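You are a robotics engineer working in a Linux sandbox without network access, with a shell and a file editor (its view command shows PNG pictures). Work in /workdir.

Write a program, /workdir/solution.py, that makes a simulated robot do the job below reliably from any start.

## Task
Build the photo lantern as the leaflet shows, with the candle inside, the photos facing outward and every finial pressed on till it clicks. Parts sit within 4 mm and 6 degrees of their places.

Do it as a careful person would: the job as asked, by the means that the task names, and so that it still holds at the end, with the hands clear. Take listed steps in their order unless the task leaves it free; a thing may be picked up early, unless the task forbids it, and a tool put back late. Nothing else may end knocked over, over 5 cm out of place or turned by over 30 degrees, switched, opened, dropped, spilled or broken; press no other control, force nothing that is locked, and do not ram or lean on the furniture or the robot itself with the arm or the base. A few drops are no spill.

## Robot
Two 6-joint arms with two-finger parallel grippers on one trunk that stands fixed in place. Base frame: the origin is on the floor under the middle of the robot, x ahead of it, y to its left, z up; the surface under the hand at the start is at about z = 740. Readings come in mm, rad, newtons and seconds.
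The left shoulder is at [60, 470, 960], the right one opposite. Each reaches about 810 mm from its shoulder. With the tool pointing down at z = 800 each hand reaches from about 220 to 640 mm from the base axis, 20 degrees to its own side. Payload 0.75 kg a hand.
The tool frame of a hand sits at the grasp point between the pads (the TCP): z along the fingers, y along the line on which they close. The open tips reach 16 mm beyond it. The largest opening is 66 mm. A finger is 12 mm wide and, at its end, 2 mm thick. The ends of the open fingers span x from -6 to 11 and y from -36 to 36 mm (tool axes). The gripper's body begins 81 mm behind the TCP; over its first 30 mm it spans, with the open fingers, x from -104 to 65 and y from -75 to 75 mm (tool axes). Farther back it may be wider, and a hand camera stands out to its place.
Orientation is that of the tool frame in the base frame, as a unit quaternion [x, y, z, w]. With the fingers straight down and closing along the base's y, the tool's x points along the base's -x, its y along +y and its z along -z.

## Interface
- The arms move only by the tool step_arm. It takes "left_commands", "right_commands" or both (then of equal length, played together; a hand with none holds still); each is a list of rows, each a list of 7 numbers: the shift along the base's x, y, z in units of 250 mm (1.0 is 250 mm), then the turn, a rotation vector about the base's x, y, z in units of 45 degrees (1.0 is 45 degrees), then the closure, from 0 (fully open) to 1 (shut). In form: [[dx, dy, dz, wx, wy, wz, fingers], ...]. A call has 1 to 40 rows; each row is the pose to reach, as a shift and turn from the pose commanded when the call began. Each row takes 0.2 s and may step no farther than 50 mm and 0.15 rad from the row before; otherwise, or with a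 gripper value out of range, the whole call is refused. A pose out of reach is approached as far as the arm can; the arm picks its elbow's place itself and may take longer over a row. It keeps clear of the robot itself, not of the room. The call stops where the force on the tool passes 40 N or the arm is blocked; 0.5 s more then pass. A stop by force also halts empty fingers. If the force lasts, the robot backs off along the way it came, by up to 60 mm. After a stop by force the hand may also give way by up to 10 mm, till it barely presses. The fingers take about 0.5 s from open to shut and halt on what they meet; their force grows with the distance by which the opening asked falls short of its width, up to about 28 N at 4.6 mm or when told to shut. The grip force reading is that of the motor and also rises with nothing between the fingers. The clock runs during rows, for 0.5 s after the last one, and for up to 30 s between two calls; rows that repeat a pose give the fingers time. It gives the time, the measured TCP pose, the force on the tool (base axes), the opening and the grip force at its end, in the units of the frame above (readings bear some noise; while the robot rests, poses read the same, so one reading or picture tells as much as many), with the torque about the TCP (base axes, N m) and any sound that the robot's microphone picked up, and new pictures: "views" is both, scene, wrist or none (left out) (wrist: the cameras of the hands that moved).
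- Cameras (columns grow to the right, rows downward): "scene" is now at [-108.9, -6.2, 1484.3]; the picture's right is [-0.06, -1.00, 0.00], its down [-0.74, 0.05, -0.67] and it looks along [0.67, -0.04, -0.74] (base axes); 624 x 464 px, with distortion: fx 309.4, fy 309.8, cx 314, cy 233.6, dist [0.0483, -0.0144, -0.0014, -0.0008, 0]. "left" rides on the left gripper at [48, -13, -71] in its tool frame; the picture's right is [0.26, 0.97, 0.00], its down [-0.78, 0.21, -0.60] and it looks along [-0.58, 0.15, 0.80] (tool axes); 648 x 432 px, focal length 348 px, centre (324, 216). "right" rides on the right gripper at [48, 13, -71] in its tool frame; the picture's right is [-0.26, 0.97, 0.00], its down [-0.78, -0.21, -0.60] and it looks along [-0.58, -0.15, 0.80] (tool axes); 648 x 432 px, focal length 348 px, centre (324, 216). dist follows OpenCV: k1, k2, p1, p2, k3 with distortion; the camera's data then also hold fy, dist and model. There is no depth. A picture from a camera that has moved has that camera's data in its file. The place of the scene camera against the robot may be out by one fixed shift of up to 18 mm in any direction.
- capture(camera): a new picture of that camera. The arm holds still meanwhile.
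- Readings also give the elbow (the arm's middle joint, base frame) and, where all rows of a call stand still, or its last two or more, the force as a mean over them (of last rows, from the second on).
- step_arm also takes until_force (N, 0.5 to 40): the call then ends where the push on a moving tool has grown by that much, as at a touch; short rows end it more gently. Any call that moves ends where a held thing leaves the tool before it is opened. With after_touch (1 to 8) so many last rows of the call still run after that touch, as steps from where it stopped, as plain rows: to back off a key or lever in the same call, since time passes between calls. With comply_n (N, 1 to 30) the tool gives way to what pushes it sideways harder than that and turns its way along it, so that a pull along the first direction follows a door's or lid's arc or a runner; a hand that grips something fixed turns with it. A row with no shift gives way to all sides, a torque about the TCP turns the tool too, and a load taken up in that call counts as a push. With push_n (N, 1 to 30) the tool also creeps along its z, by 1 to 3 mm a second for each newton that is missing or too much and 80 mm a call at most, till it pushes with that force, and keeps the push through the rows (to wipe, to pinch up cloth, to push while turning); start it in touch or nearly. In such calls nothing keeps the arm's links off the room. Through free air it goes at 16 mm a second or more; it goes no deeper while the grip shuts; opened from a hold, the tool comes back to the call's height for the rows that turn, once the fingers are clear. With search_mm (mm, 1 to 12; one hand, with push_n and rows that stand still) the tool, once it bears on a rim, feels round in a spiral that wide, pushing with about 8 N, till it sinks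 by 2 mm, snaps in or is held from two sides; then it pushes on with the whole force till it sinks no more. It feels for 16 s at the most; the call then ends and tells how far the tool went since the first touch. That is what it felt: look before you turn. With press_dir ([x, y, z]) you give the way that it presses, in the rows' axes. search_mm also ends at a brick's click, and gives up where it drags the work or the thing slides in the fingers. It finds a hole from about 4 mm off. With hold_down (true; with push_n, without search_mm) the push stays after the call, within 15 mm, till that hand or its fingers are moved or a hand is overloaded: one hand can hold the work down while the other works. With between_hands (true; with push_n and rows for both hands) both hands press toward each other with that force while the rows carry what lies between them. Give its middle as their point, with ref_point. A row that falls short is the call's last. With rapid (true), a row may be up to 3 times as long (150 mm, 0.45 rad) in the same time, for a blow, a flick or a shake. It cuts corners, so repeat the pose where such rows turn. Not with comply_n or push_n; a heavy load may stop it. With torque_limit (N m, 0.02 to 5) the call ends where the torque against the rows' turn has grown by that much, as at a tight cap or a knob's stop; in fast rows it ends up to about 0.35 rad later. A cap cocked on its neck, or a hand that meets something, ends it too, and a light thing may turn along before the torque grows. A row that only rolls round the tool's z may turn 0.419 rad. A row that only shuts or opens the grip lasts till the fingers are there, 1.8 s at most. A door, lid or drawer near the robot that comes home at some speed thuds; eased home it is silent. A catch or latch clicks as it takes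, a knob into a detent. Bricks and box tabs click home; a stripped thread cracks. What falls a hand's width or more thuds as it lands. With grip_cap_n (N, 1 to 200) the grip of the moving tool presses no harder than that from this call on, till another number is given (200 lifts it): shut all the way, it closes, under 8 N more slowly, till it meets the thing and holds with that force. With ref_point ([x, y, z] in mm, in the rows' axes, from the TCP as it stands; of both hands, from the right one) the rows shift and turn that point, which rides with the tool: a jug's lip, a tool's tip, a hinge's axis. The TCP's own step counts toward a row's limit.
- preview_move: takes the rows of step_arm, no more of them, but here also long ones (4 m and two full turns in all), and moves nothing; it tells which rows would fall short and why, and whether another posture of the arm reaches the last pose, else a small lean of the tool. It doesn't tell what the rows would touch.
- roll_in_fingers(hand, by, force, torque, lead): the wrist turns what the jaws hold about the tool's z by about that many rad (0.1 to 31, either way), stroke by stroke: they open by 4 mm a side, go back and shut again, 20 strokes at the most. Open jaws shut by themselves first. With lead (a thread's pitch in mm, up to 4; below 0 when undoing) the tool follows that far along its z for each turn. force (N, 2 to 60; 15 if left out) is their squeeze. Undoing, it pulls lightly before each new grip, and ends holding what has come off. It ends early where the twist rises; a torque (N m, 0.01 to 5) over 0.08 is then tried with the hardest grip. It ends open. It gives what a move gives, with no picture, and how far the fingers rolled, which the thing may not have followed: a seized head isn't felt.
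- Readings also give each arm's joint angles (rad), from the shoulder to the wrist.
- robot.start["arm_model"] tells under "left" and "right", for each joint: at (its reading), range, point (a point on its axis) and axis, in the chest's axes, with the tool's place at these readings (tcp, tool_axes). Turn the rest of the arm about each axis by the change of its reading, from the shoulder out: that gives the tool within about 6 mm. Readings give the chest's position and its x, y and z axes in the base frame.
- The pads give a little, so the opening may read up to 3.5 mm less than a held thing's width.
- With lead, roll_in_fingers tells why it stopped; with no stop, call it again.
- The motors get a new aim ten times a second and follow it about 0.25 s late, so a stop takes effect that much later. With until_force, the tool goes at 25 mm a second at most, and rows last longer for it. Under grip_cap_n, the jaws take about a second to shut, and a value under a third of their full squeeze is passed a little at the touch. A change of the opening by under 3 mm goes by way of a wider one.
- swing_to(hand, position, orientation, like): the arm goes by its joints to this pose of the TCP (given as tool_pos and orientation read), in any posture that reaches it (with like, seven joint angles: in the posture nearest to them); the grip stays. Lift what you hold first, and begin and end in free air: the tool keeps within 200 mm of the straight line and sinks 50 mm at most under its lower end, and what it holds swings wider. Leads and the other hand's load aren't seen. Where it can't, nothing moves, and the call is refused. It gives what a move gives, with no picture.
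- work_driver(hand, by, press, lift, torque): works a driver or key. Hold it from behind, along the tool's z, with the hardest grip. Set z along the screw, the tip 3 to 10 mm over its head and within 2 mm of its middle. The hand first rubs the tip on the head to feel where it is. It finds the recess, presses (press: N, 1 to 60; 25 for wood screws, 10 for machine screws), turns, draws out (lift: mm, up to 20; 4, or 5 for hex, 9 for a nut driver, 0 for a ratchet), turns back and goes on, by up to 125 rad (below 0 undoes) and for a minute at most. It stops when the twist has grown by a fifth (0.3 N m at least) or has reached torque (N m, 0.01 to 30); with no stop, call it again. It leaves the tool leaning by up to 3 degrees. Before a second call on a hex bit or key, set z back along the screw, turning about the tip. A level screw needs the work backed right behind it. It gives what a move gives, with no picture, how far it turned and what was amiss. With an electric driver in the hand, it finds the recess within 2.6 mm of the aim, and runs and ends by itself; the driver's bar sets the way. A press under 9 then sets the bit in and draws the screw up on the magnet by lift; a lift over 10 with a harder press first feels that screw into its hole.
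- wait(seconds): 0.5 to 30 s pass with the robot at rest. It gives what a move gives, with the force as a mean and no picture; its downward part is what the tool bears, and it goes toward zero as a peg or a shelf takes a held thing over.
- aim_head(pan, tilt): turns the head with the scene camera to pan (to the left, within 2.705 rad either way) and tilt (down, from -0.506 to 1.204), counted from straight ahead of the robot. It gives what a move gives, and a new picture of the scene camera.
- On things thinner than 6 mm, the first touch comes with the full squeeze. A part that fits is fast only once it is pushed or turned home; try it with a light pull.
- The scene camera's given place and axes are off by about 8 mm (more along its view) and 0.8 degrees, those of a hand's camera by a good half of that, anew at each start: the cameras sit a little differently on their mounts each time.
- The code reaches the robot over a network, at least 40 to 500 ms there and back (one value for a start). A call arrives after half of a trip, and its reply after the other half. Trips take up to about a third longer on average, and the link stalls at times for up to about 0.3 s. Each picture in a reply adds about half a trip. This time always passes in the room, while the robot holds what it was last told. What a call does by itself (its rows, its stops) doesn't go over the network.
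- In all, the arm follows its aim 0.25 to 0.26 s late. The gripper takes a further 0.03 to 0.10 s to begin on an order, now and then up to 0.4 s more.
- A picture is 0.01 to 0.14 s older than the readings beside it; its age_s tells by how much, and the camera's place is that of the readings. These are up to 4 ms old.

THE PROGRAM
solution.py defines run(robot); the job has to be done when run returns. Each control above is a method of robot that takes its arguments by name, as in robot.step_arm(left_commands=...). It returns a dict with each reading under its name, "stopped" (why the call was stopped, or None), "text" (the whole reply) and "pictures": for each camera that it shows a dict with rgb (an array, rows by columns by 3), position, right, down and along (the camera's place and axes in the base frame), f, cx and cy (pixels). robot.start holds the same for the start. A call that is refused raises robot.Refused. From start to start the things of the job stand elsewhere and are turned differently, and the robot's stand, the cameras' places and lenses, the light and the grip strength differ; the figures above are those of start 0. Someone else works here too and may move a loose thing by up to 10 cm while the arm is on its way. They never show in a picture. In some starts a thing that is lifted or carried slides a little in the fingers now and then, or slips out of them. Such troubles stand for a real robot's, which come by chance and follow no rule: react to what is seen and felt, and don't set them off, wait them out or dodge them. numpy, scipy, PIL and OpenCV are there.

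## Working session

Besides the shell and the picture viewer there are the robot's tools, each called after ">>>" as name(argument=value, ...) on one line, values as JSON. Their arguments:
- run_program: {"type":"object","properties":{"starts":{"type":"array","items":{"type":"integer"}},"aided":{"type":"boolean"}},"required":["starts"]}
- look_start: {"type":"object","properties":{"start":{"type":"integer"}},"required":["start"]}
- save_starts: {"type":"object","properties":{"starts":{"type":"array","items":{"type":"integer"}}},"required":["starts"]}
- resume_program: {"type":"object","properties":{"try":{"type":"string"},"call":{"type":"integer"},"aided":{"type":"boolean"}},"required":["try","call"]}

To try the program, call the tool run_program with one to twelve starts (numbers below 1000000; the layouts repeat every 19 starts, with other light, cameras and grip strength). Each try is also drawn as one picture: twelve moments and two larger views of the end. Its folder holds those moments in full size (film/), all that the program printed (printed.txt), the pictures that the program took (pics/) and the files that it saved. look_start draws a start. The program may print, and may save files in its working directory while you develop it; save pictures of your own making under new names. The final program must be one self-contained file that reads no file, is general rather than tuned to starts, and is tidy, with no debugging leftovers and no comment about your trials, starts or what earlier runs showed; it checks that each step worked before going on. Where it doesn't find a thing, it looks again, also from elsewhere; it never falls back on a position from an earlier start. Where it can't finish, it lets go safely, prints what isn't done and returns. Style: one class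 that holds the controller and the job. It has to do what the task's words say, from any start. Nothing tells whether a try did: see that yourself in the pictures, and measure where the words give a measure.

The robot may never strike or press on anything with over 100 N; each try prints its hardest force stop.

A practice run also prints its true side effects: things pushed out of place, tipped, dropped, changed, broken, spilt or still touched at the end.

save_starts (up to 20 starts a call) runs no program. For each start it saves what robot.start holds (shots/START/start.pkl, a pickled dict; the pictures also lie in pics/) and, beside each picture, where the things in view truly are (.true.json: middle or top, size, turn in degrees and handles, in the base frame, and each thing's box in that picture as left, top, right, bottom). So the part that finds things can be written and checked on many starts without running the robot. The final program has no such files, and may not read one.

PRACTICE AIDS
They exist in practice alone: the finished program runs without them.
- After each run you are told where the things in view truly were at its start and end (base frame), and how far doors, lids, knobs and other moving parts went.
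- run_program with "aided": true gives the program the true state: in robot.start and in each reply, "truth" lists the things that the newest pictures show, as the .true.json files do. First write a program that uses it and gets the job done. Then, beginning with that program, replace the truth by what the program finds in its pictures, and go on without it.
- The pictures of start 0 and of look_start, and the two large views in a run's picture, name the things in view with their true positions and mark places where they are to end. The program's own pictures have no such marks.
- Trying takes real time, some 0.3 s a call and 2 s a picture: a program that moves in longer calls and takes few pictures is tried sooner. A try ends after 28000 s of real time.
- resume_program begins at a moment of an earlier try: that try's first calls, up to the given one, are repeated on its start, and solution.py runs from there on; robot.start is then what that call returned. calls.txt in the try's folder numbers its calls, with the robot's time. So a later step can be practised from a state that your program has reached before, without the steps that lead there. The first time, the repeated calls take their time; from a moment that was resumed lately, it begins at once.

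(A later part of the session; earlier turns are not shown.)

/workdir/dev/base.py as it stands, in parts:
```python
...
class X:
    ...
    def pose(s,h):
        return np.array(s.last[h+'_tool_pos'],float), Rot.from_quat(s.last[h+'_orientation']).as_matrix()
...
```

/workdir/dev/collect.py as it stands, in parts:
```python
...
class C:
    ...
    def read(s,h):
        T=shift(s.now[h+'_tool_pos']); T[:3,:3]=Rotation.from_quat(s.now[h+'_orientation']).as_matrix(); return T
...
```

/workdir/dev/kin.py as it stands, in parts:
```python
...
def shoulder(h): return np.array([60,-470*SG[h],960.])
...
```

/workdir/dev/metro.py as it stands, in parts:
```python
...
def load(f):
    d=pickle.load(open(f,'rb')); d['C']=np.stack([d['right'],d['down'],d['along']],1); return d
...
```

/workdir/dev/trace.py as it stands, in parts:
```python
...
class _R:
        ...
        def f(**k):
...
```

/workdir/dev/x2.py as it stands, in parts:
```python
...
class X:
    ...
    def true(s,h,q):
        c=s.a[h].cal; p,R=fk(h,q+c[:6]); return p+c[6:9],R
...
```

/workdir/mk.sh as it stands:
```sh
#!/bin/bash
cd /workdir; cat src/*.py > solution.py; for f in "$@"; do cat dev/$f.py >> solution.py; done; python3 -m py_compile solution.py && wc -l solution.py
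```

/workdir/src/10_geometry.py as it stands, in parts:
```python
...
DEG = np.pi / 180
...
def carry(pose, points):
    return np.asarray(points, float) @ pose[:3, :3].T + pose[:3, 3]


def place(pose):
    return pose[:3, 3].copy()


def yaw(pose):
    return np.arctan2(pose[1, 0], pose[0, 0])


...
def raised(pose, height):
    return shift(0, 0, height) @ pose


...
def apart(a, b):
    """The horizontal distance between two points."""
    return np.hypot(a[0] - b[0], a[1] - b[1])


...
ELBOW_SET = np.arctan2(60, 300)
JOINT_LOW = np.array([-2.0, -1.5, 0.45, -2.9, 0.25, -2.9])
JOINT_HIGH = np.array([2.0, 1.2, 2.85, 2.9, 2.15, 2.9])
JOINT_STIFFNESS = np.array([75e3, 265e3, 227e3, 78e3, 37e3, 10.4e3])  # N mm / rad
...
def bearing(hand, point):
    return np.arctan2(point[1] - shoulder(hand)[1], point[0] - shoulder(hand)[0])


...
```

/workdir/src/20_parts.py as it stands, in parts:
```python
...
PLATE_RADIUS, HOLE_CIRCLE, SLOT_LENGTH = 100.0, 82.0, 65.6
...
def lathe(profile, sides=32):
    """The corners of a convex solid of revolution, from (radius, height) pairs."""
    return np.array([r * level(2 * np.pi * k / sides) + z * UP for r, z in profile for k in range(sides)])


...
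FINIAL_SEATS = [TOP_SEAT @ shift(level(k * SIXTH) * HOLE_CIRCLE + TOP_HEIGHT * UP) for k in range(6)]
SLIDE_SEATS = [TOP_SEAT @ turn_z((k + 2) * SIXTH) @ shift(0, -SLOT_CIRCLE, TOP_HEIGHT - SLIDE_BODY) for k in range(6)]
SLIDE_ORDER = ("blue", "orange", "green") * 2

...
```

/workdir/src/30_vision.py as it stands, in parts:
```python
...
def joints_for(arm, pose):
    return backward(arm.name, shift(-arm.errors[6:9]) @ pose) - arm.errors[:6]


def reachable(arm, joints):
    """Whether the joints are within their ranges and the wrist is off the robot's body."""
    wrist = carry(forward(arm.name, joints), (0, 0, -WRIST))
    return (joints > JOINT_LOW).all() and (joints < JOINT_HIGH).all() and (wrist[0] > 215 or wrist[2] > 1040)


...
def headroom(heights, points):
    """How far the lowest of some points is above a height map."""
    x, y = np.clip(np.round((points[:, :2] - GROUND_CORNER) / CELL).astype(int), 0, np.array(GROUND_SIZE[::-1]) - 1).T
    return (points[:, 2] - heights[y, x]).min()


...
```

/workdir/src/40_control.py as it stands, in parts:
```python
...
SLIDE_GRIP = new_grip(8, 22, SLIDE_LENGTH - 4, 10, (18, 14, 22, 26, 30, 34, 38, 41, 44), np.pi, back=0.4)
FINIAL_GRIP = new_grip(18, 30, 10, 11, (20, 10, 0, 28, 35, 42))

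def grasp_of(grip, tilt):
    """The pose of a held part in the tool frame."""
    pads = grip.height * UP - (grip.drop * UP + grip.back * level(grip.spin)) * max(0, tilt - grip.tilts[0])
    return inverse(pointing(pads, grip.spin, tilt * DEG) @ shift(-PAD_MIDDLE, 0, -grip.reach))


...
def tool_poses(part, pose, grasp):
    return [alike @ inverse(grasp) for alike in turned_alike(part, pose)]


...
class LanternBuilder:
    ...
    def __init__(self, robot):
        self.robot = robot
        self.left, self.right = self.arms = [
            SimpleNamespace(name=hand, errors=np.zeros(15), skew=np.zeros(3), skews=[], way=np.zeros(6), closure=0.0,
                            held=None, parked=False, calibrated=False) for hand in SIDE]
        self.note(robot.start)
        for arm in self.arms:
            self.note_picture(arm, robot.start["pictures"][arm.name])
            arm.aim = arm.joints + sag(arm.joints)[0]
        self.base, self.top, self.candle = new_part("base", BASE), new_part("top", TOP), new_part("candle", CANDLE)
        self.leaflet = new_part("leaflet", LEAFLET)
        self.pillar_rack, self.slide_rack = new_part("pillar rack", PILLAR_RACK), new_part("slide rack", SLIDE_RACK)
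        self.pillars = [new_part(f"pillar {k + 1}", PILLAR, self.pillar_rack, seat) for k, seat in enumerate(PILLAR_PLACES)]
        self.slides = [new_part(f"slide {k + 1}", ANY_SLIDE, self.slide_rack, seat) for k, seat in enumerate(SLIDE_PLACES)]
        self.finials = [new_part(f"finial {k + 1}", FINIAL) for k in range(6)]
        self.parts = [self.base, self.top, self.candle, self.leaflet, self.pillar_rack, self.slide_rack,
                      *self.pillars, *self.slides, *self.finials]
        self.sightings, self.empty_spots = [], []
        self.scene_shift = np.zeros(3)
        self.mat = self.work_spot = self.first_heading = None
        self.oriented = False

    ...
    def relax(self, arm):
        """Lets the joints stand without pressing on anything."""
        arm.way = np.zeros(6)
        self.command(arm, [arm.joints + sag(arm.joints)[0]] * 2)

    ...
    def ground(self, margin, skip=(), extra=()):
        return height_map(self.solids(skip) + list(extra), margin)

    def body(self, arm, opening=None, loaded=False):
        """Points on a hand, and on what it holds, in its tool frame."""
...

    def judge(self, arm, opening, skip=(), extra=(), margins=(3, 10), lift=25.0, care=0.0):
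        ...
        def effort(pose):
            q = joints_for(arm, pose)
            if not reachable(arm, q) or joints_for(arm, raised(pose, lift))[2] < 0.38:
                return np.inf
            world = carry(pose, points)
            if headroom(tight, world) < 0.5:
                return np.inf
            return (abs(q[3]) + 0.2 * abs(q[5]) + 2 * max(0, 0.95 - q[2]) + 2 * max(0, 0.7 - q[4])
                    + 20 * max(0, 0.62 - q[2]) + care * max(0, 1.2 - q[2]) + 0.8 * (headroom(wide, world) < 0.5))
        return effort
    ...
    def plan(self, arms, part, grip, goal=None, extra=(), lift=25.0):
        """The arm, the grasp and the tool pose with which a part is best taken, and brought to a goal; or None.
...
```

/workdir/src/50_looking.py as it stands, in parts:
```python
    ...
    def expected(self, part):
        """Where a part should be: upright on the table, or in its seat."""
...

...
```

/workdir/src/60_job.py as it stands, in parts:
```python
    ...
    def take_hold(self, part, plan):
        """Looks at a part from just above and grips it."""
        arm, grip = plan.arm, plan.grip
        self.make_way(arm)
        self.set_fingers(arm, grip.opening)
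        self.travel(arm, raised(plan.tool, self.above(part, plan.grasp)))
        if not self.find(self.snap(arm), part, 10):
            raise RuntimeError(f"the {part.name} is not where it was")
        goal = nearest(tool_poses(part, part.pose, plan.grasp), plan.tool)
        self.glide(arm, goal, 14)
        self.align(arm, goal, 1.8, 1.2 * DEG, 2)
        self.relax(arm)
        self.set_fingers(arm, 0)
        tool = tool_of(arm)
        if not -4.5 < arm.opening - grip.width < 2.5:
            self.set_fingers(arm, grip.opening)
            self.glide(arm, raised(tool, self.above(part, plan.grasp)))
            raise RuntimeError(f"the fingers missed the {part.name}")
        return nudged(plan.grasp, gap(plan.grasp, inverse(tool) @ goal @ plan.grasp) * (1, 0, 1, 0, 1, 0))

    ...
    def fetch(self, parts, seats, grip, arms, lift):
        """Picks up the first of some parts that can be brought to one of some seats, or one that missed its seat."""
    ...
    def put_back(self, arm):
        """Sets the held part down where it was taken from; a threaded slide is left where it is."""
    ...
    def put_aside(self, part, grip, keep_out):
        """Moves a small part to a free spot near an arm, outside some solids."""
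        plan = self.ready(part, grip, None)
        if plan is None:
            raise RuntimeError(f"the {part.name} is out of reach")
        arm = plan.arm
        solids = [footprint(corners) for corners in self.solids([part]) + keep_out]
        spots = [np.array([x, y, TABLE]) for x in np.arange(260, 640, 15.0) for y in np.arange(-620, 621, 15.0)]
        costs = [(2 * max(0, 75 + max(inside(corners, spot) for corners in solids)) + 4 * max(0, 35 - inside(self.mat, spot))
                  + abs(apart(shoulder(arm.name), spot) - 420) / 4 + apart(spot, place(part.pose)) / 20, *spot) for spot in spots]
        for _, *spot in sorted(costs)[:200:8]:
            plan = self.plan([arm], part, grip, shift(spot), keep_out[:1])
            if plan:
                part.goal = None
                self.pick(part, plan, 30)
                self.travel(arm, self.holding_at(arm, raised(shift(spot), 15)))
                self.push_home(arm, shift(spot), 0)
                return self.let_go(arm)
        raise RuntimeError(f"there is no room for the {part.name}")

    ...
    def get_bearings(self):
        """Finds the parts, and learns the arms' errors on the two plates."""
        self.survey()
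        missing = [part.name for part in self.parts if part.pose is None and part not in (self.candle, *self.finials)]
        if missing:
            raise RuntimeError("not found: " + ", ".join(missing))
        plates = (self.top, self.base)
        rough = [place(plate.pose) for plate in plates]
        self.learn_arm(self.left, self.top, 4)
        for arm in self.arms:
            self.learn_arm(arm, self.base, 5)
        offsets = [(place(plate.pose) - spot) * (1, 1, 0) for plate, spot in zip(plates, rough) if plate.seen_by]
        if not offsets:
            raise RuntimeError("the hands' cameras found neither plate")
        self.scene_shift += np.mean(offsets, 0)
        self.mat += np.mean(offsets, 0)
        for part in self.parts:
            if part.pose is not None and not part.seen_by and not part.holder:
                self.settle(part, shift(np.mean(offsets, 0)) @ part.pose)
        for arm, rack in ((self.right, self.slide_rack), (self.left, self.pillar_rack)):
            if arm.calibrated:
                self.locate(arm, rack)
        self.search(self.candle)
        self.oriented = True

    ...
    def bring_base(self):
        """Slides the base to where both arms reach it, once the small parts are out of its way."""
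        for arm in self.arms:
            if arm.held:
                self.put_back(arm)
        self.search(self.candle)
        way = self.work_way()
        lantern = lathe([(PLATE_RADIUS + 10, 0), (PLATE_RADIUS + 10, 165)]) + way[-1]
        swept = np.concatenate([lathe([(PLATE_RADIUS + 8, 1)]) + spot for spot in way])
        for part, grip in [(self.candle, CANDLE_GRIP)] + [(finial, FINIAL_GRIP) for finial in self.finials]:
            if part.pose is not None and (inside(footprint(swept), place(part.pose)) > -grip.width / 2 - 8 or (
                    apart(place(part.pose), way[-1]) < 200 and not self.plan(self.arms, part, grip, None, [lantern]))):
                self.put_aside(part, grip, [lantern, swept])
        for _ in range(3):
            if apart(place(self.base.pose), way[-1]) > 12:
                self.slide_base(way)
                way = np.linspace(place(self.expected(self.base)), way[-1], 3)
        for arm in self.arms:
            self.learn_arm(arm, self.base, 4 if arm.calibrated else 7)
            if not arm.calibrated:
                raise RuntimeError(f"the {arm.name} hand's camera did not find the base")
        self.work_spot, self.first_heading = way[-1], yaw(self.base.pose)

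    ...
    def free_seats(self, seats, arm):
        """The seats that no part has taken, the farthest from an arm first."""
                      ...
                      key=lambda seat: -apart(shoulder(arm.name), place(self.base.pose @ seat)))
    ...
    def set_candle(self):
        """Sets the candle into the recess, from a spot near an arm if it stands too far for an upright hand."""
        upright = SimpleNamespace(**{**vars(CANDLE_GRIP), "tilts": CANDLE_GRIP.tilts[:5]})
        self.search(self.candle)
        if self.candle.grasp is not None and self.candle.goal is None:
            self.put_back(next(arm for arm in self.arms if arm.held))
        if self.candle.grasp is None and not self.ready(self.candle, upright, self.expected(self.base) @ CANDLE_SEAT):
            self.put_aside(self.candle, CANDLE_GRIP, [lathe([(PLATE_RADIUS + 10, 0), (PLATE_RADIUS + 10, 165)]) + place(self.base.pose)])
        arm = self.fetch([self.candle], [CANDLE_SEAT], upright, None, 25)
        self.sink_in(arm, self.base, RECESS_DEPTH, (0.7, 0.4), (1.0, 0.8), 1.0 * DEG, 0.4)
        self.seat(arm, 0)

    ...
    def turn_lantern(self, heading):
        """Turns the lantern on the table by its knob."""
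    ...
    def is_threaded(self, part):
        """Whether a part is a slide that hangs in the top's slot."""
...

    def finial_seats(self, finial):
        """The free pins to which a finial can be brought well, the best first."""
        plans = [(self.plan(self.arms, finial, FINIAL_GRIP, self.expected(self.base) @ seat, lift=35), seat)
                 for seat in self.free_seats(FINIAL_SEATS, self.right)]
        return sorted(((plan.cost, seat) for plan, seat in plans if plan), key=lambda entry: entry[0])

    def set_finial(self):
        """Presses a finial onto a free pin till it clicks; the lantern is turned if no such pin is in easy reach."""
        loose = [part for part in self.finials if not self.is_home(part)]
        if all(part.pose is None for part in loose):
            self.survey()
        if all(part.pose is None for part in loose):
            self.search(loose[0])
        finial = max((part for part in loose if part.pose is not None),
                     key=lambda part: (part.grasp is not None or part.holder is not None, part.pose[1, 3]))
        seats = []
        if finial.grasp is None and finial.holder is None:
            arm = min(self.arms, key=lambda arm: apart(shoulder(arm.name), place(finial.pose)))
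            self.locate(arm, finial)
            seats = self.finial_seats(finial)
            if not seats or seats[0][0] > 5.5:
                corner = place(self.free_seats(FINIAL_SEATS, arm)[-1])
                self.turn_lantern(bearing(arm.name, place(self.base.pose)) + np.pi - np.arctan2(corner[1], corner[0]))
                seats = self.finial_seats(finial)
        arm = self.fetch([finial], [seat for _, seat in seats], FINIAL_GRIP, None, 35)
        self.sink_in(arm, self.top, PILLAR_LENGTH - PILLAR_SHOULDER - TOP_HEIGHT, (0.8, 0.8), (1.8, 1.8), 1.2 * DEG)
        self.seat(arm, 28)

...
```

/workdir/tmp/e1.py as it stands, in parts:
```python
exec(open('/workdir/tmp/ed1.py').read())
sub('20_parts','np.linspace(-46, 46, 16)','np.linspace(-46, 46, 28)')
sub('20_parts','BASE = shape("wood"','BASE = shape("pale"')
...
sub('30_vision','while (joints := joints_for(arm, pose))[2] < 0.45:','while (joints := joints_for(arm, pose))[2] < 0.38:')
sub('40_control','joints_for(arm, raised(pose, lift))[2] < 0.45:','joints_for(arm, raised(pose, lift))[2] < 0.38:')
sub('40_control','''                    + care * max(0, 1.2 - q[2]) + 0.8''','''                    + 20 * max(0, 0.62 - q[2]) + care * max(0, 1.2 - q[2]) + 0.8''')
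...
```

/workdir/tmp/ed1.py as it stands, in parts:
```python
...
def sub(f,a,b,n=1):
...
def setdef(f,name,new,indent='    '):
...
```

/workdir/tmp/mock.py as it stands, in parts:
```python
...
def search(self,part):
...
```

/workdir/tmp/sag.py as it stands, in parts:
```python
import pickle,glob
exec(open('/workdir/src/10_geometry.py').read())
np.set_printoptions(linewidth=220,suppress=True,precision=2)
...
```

```bash
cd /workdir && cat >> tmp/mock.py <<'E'
    if os.environ.get('WHYP'):
        for p in b.parts:
            if not p.holder and p.pose is not None: print(p.name,place(p.pose),'yaw %.0f'%(yaw(p.pose)/DEG))
        p=[f for f in b.finials if not f.holder and f.pose is not None]; p=max(p,key=lambda p:p.pose[1,3]); print(p.name)
        arm=b.right
        for t in sorted(FINIAL_GRIP.tilts):
            g=grasp_of(FINIAL_GRIP,t); o=[]
            for T in tool_poses(p,b.expected(p),g)[::2]:
                q=joints_for(arm,T); o.append('%s%.0f'%('' if reachable(arm,q) else 'r',headroom(b.ground(3,[p]),carry(T,b.body(arm,30)))))
            print(t,o)
E
WHYP=1 python3 tmp/mock.py 15 | tail -20; python3 - <<'E'
import json
for t in json.load(open('/workdir/shots/15/pics/000_scene.true.json'))['things']:
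    if 'finial' in t['name'] or 'rack' in t['name']: print(t['name'],t['centre'],t['yaw'])
E
```

```text
Trouble: the next part can't be brought to its place
Trouble: the next part can't be brought to its place
Trouble: the next part can't be brought to its place
Not done: 4 of the finials, turning the lantern back
15 ok calls 454 sim 1123 s cpu 20 [364.1  12.  740. ] [550, 570]
base [364.1  12.  740. ] yaw 58
leaflet [727. 188. 740.] yaw 4
pillar rack [597. 384. 740.] yaw -111
slide rack [ 484. -255.  740.] yaw -88
finial 1 [ 314. -290.  740.] yaw 0
finial 3 [ 293. -144.  740.] yaw 0
finial 4 [ 347. -190.  740.] yaw 0
finial 5 [645. -29. 740.] yaw 0
finial 5
0 ['r5', 'r5', 'r5', 'r5', 'r5', 'r5', 'r5', 'r5', 'r5', 'r5', 'r5', 'r5']
10 ['r4', 'r4', 'r4', 'r4', 'r4', 'r4', 'r4', 'r4', 'r4', 'r4', 'r4', 'r4']
20 ['r3', 'r3', 'r3', 'r3', 'r3', 'r3', 'r3', 'r3', 'r3', 'r3', 'r3', 'r3']
28 ['r3', 'r3', 'r3', 'r3', 'r3', 'r3', 'r3', 'r3', 'r3', 'r3', 'r3', 'r3']
35 ['r3', 'r3', 'r3', 'r3', 'r3', 'r3', 'r-7', 'r-12', 'r3', 'r3', 'r3', 'r3']
42 ['r2', 'r2', 'r2', 'r2', 'r2', 'r2', 'r-30', 'r-31', 'r2', 'r2', 'r2', 'r2']
gold finial [590.0, 45.0, 752.0] 99.0
```

View /workdir/shots/15/pics/000_scene.png

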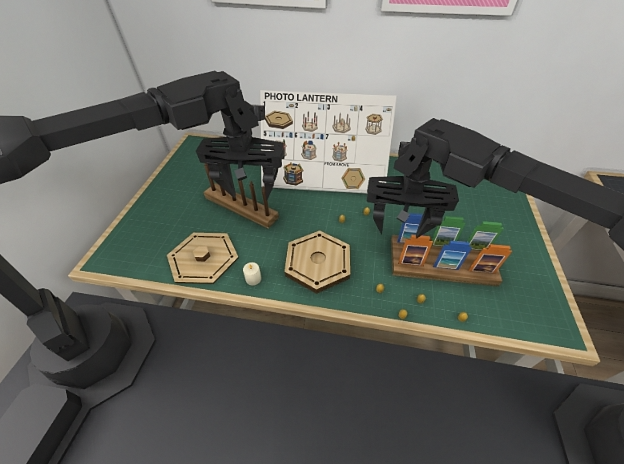

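```bash
cd /workdir && cat > tmp/e3.py <<'E'
exec(open('/workdir/tmp/ed1.py').read())
J='60_job'
sub('40_control','(20, 10, 0, 28, 35, 42))','(20, 10, 0, 28, 35, 42, 48, 53))')
sub('20_parts','SLIDE_ORDER =','LANTERN = lathe([(PLATE_RADIUS + 10, 0), (PLATE_RADIUS + 10, 165)])\nSLIDE_ORDER =')
sub(J,'lantern = lathe([(PLATE_RADIUS + 10, 0), (PLATE_RADIUS + 10, 165)]) + way[-1]','lantern = LANTERN + way[-1]')
sub(J,'[lathe([(PLATE_RADIUS + 10, 0), (PLATE_RADIUS + 10, 165)]) + place(self.base.pose)]','[LANTERN + place(self.base.pose)]')
sub(J,'''        for arm in self.arms:
            if arm.held:
                self.put_back(arm)
        self.search(self.candle)
''','''        self.search(self.candle)
''')
sub(J,'''        if self.candle.grasp is not None and self.candle.goal is None:
            self.put_back(next(arm for arm in self.arms if arm.held))
''','')
sub(J,'''                self.relax(arm)
        if not self.is_threaded(self.right.held):''','''                self.relax(arm)
            if arm.held and arm.held.goal is None:
                self.put_back(arm)
        if not self.is_threaded(self.right.held):''')
sub(J,'sorted(costs)[:200:8]','sorted(costs)[:1200:8]')
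setdef(J,'finial_seats','''
    def finial_seats(self, finial, effort=np.inf):
        """The free pins to which a finial can be brought with less than some effort, the best first."""
        plans = [(self.plan(self.arms, finial, FINIAL_GRIP, self.expected(self.base) @ seat, lift=35), seat)
                 for seat in self.free_seats(FINIAL_SEATS, self.right)]
        return [seat for _, seat in sorted(((plan.cost, seat) for plan, seat in plans if plan and plan.cost < effort),
                                           key=lambda entry: entry[0])]
''')
sub(J,'''            seats = self.finial_seats(finial)
            if not seats or seats[0][0] > 5.5:
                corner = place(self.free_seats(FINIAL_SEATS, arm)[-1])
                self.turn_lantern(bearing(arm.name, place(self.base.pose)) + np.pi - np.arctan2(corner[1], corner[0]))
                seats = self.finial_seats(finial)
        arm = self.fetch([finial], [seat for _, seat in seats], FINIAL_GRIP, None, 35)
''','''            if apart(shoulder(arm.name), place(finial.pose)) > 640 and not self.finial_seats(finial, 5.5):
                self.put_aside(finial, FINIAL_GRIP, [LANTERN + place(self.base.pose)])
            if not self.finial_seats(finial, 5.5):
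                corner = place(self.free_seats(FINIAL_SEATS, arm)[-1])
                self.turn_lantern(bearing(arm.name, place(self.base.pose)) + np.pi - np.arctan2(corner[1], corner[0]))
            seats = self.finial_seats(finial)
        arm = self.fetch([finial], seats, FINIAL_GRIP, None, 35)
''')
E
python3 tmp/e3.py && ./mk.sh trace && (python3 tmp/mock.py 0 1 2 3 4 5 6 7 8 9 > tmp/m1.txt & python3 tmp/mock.py 10 11 12 13 14 15 16 17 18 > tmp/m2.txt; wait) 2>&1; cat tmp/m1.txt tmp/m2.txt | uniq -c | cut -c1-140 | grep -vE "is built|SEARCH| ok calls"; for n in 0 5 15 14; do echo == $n; awk '/STEP set_finial/{p=1} p' tmp/mock$n.txt | grep -E "pick|turn_l|put_" -B1 | grep -vE "^--" | grep -E "plan|turn_l|put_" | cut -c1-175 | sed 's/np.float64//; s/array//g'; done
```

```text
1858 solution.py
      1 LIMIT [-0.4  1.   0.4 -0.1  1.6  0.5] ['set_pillar', 'sink_in', 'bring', 'travel', '_drive', 'drive', 'command', 'f', 'step_arm']
      6 Trouble: the finial 5 is out of reach
      1 Not done: 4 of the finials, turning the lantern back
== 0
[390/2] plan . finial 5 . [410.9 -55.2 870.5] . 35 -> ('right', (1.36), 'tilt 10', ([ 0.6,  0.5,  1.9, -0. ,  0.5,  0.1]), ([ 0.9,  0.6,  1.2, -0.1,  1.1, 
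[406/2] plan . finial 2 . [282.3   5.  870.5] . 35 -> ('right', (1.92), 'tilt 20', ([ 0.4,  0.6,  1.8,  0.2,  1.1, -2.8]), ([ 1.1,  0.5,  1.5,  0.3,  0.9, 
[424/2] plan . finial 3 . [317.1  79.2 870.5] . 35 -> ('right', (2.09), 'tilt 20', ([ 0.6,  0.5,  2.1, -0.2,  0.9,  2.9]), ([ 1.1,  0.7,  1.1,  0. ,  1. , 
[442/2] plan . finial 4 . [329.2 -62.3 870.5] . 35 -> ('right', (2.28), 'tilt 20', ([ 0.5,  0.5,  2. , -0.2,  1. ,  2.8]), ([ 1.1,  0.5,  1.4, -0.4,  1.2, 
[459/2] plan . finial 1 . [445.7  19.  870.5] . 35 -> ('right', (3.31), 'tilt 28', ([-0.3,  0.5,  2.2,  0.3,  1. , -2.9]), ([ 0.8,  0.7,  1.1,  0.3,  0.9, 
[477/2] plan . finial 6 . [398.8  86.3 870.5] -> None
[477/2] turn_lantern 4.149697425997307
[508/2] plan . finial 6 . [320.3 -57.4 870.5] . 35 -> ('right', (1.53), 'tilt 20', ([-0.1,  0.6,  1.9, -0.2,  1. ,  2.8]), ([ 1. ,  0.3,  1.7,  0. ,  0.7, 
[525/2] turn_lantern 0.593411945678072
== 5
[395/12] plan . finial 3 . [448.2 157.6 870.5] . 35 -> ('left', (1.7), 'tilt 20', ([-0.2,  0.8,  1.5, -0.2,  1.2,  2.8]), ([-0.7,  0.4,  1.7,  0.1,  0.8, -
[414/12] plan . finial 4 . [330.2  78.6 870.5] . 35 -> ('right', (2.25), 'tilt 20', ([ 0.8,  0.7,  1.6, -0. ,  0.5,  0.1]), ([ 1.1,  0.8,  1. ,  0.1,  1. ,
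[430/12] plan . finial 6 . [457.6  15.8 870.5] . 35 -> ('right', (2.46), 'tilt 20', ([ 0.4,  1.1,  0.9,  0.1,  0.9, -0.2]), ([ 0.9,  0.8,  0.9, -0. ,  1.1,
[446/12] plan . finial 1 . [375.8  10.4 870.5] . 35 -> ('right', (3.23), 'tilt 20', ([ 0.6,  0.8,  1.5, -0.2,  1.2,  2.8]), ([ 1.1,  0.8,  0.9, -0.3,  1.3,
[463/12] plan . finial 5 . [366.4 152.2 870.5] . 35 -> ('right', (5.21), 'tilt 35', ([ 0.1,  1.1,  0.9,  0.6,  1.4, -2.2]), ([ 1.1,  0.9,  0.8,  0. ,  0.8,
[481/12] plan . finial 2 . [493.8  89.4 870.5] -> ('right', (5.67), 'tilt 42', ([ 0.2,  0.8,  1.7,  0.3,  1.4, -2.9]), ([ 0.9,  0.9,  0.8,  0.3,  0.7, -0.4
[481/12] turn_lantern 4.146360861150497
[501/12] plan . finial 2 . [368.1  14.7 870.5] . 35 -> ('right', (3.7), 'tilt 20', ([ 0.4,  0.5,  2. , -0.1,  1. ,  2.9]), ([ 1.1,  0.8,  0.9, -0.4,  1.4, 
[518/12] turn_lantern -0.06981317007977318
== 15
[393/12] plan . finial 2 . [317.1  79.2 870.5] . 35 -> ('left', (1.72), 'tilt 10', ([-0.4,  0.5,  1.9, -0. ,  0.5,  0.1]), ([-0.9,  0.5,  1.5, -0.2,  1.2, 
[410/12] plan . finial 6 . [445.7  19.  870.5] . 35 -> ('left', (2.52), 'tilt 28', ([-0.7,  1.2,  0.7, -0.1,  0.8,  0.2]), ([-0.8,  0.6,  1.3, -0.3,  0.8, 
[427/12] plan . finial 5 . [329.2 -62.3 870.5] -> None
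[427/12] put_aside finial 5 . .
[427/12] plan . finial 5 . . . 25.0 -> None
[427/12] TROUBLE RuntimeError('the finial 5 is out of reach') ['set_finial', 'put_aside']
[430/12] plan . finial 5 . [329.2 -62.3 870.5] -> None
[430/12] put_aside finial 5 . .
[430/12] plan . finial 5 . . . 25.0 -> None
[430/12] TROUBLE RuntimeError('the finial 5 is out of reach') ['set_finial', 'put_aside']
[433/12] plan . finial 5 . [329.2 -62.3 870.5] -> None
[433/12] put_aside finial 5 . .
[433/12] plan . finial 5 . . . 25.0 -> None
[433/12] TROUBLE RuntimeError('the finial 5 is out of reach') ['set_finial', 'put_aside']
[436/12] plan . finial 5 . [329.2 -62.3 870.5] -> None
[436/12] put_aside finial 5 . .
[436/12] plan . finial 5 . . . 25.0 -> None
[436/12] TROUBLE RuntimeError('the finial 5 is out of reach') ['set_finial', 'put_aside']
[439/12] plan . finial 5 . [329.2 -62.3 870.5] -> None
[439/12] put_aside finial 5 . .
[439/12] plan . finial 5 . . . 25.0 -> None
[439/12] TROUBLE RuntimeError('the finial 5 is out of reach') ['set_finial', 'put_aside']
[442/12] plan . finial 5 . [329.2 -62.3 870.5] -> None
[442/12] put_aside finial 5 . .
[442/12] plan . finial 5 . . . 25.0 -> None
[442/12] TROUBLE RuntimeError('the finial 5 is out of reach') ['set_finial', 'put_aside']
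== 14
[410/10] plan . finial 2 . [420.6 131.3 870.5] . 35 -> ('left', (1.42), 'tilt 10', ([-0.3,  0.6,  1.8,  0. ,  0.6, -0.1]), ([-0.7,  0.5,  1.5, -0.1,  1.1, 
[430/10] plan . finial 1 . [259.4 100.7 870.5] . 35 -> ('left', (1.18), 'tilt 20', ([-1.2,  0.9,  1.3, -0.1,  0.7,  0.2]), ([-1.1,  0.1,  2. , -0. ,  0.6, 
[447/10] plan . finial 3 . [393.5  53.9 870.5] . 35 -> ('right', (2.56), 'tilt 20', ([ 0.9,  0.6,  1.8,  0.1,  1.1, -2.9]), ([ 1. ,  0.8,  0.9, -0. ,  1.1,
[465/10] plan . finial 4 . [312.9  38.6 870.5] . 35 -> ('right', (3.49), 'tilt 10', ([ 0.5,  0.8,  1.4,  0. ,  0.8, -0.1]), ([ 1.2,  0.8,  0.9, -0.2,  1.4,
[481/10] plan . finial 5 . [286.5 178.1 870.5] . 35 -> ('right', (5.45), 'tilt 35', ([ 0.3,  1. ,  1.1,  0.7,  1.1, -1.8]), ([ 1.3,  0.9,  0.8, -0.2,  0.9,
[498/10] plan . finial 6 . [367.1 193.4 870.5] -> None
[498/10] turn_lantern 4.266645794088927
[528/10] plan . finial 6 . [304.7  41.9 870.5] . 35 -> ('right', (2.75), 'tilt 20', ([ 0.7,  0.9,  1.2, -0.1,  0.7,  0.2]), ([ 1.2,  0.8,  0.9, -0.4,  1.4,
[543/10] turn_lantern 0.5759586531581287
```

```bash
cd /workdir && cat >> tmp/mock.py <<'E'
        for t in (42,45,48,50,53,56,60):
            T=min(tool_poses(p,b.expected(p),grasp_of(FINIAL_GRIP,t)),key=lambda T:abs(joints_for(arm,T)[3])+abs(joints_for(arm,T)[5])); W=carry(T,b.body(arm,30))
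            print(t,(joints_for(arm,T)*100).round(),(joints_for(arm,raised(T,25))*100).round(),headroom(b.ground(3,[p]),W),b.body(arm,30)[W[:,2].argmin()])
E
WHYP=1 python3 tmp/mock.py 15 | tail -7; python3 - <<'E'
import json,glob,numpy as np,pickle
for n in range(19):
    P={}
    for f in glob.glob(f'/workdir/shots/{n}/pics/*.true.json'):
        for t in json.load(open(f))['things']:
            if 'finial' in t['name'] or 'candle' in t['name']: P[tuple(t['centre'])]=t['name'][-6:-3]
    D=sorted((round(min(np.hypot(c[0]-60,c[1]-470),np.hypot(c[0]-60,c[1]+470))),v) for c,v in P.items())
    print(n,D[-2:],end='; ')
print(pickle.load(open('/workdir/shots/15/start.pkl','rb'))['arm_model']['right']['joints'][1] if 0 else '')
E
python3 - <<'E'
import pickle,glob
import numpy as np
for f in glob.glob('/workdir/runs/012_*/*.pkl')[:0]: pass
s=pickle.load(open('/workdir/shots/15/start.pkl','rb')); print(str(s['arm_model']['right'])[:900])
E
```

```text
42 [ 67. 129.  55. -18.  59.  26.] [ 67. 123.  58. -18.  62.  26.] 2.3811140899961174 [ 8.  15.  16.3]
45 [ 68. 124.  66. -24.  47.  33.] [ 68. 119.  69. -23.  49.  31.] 2.363246763185316 [ 8.  15.  16.3]
48 [ 68. 121.  75. -33.  36.  41.] [ 68. 116.  78. -31.  39.  39.] 2.3663112461723586 [ 8.  15.  16.3]
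50 [ 68. 120.  80. -42.  30.  50.] [ 68. 114.  83. -38.  33.  47.] 2.3799812315069175 [ 8.  15.  16.3]
53 [ 68. 119.  86. -63.  22.  71.] [ 68. 113.  89. -56.  24.  64.] 1.2282298082113812 [ 70.   0. -64.]
56 [  68.  118.   91. -103.   16.  111.] [ 68. 112.  94. -89.  17.  97.] -4.020568387159301 [ 70.   0. -64.]
60 [  83.  154.   20. -102.   85.  132.] [  83.  140.   40. -107.   82.  139.] -64.80914166836169 [ 70.   0. -64.]
0 [(289, 'fin'), (382, 'can')]; 1 [(363, 'fin'), (450, 'can')]; 2 [(499, 'fin'), (556, 'can')]; 3 [(485, 'can'), (552, 'fin')]; 4 [(592, 'can'), (615, 'fin')]; 5 [(645, 'fin'), (650, 'can')]; 6 [(360, 'can'), (478, 'fin')]; 7 [(330, 'fin'), (430, 'can')]; 8 [(421, 'fin'), (600, 'can')]; 9 [(494, 'fin'), (507, 'can')]; 10 [(309, 'fin'), (424, 'can')]; 11 [(267, 'fin'), (432, 'can')]; 12 [(489, 'fin'), (729, 'can')]; 13 [(351, 'fin'), (727, 'can')]; 14 [(440, 'can'), (473, 'fin')]; 15 [(350, 'can'), (679, 'fin')]; 16 [(686, 'can'), (688, 'fin')]; 17 [(355, 'fin'), (492, 'can')]; 18 [(354, 'can'), (445, 'fin')]; 
{'at': [0.93585, 0.42603, 0.0, 1.17112, -0.0007, 1.56713, 0.93131], 'range': [[-3.05433, 3.05433], [-1.81514, 1.22173], [0.0, 0.0], [0.03491, 3.10669], [-3.05433, 3.05433], [-1.8326, 2.19911], [-3.05433, 3.05433]], 'point': [[60.0, -470.0, -48.1], [60.0, -470.0, 0.0], [60.0, -470.0, 0.0], [165.7, -326.5, 248.6], [284.3, -165.6, 243.3], [343.6, -85.1, 240.7], [342.3, -87.1, 136.0]], 'axis': [[0.0, 0.0, 1.0], [-0.8051, 0.5932, 0.0], [0.0, 0.0, 0.0], [-0.8051, 0.5932, 0.0], [0.593, 0.8048, -0.0263], [-0.8051, 0.5932, -0.0007], [-0.0128, -0.0187, -0.9997]], 'slides': [False, False, False, False, False, False, False], 'tcp': [341.1, -88.8, 41.0], 'tool_axes': [[-0.9999, -0.0036, 0.0121], [-0.0038, 0.9998, -0.0186], [-0.0121, -0.0187, -0.9998]]}
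```

```bash
cd /workdir && cat > tmp/e4.py <<'E'
exec(open('/workdir/tmp/ed1.py').read())
sub('40_control','(20, 10, 0, 28, 35, 42, 48, 53))','(20, 10, 0, 28, 35, 42, 46, 50, 52), drop=-0.05, back=0.05)')
sub('10_geometry','JOINT_HIGH = np.array([2.0, 1.2,','JOINT_HIGH = np.array([2.0, 1.22,')
sub('10_geometry','-2.9, 0.25, -2.9]','-2.9, 0.22, -2.9]')
sub('40_control','+ 20 * max(0, 0.62 - q[2]) + care','+ 20 * max(0, 0.62 - q[2]) + 40 * max(0, q[1] - 1.17) + care')
sub('40_control','+ 0.2 * abs(q[5])','+ 0.35 * abs(q[5])')
E
python3 tmp/e4.py && ./mk.sh trace && (python3 tmp/mock.py 0 1 2 3 4 5 6 7 8 9 > tmp/m1.txt & python3 tmp/mock.py 10 11 12 13 14 15 16 17 18 > tmp/m2.txt; wait) 2>&1; cat tmp/m1.txt tmp/m2.txt | uniq -c | cut -c1-140 | grep -vE "is built|SEARCH| ok calls"; grep -c "is built" tmp/m1.txt tmp/m2.txt; cp -r src tmp/src_016
```

```text
1858 solution.py
      1 LIMIT [-0.4  1.   0.4 -0.1  1.6  0.5] ['set_pillar', 'sink_in', 'bring', 'travel', '_drive', 'drive', 'command', 'f', 'step_arm']
tmp/m1.txt:10
tmp/m2.txt:9
```

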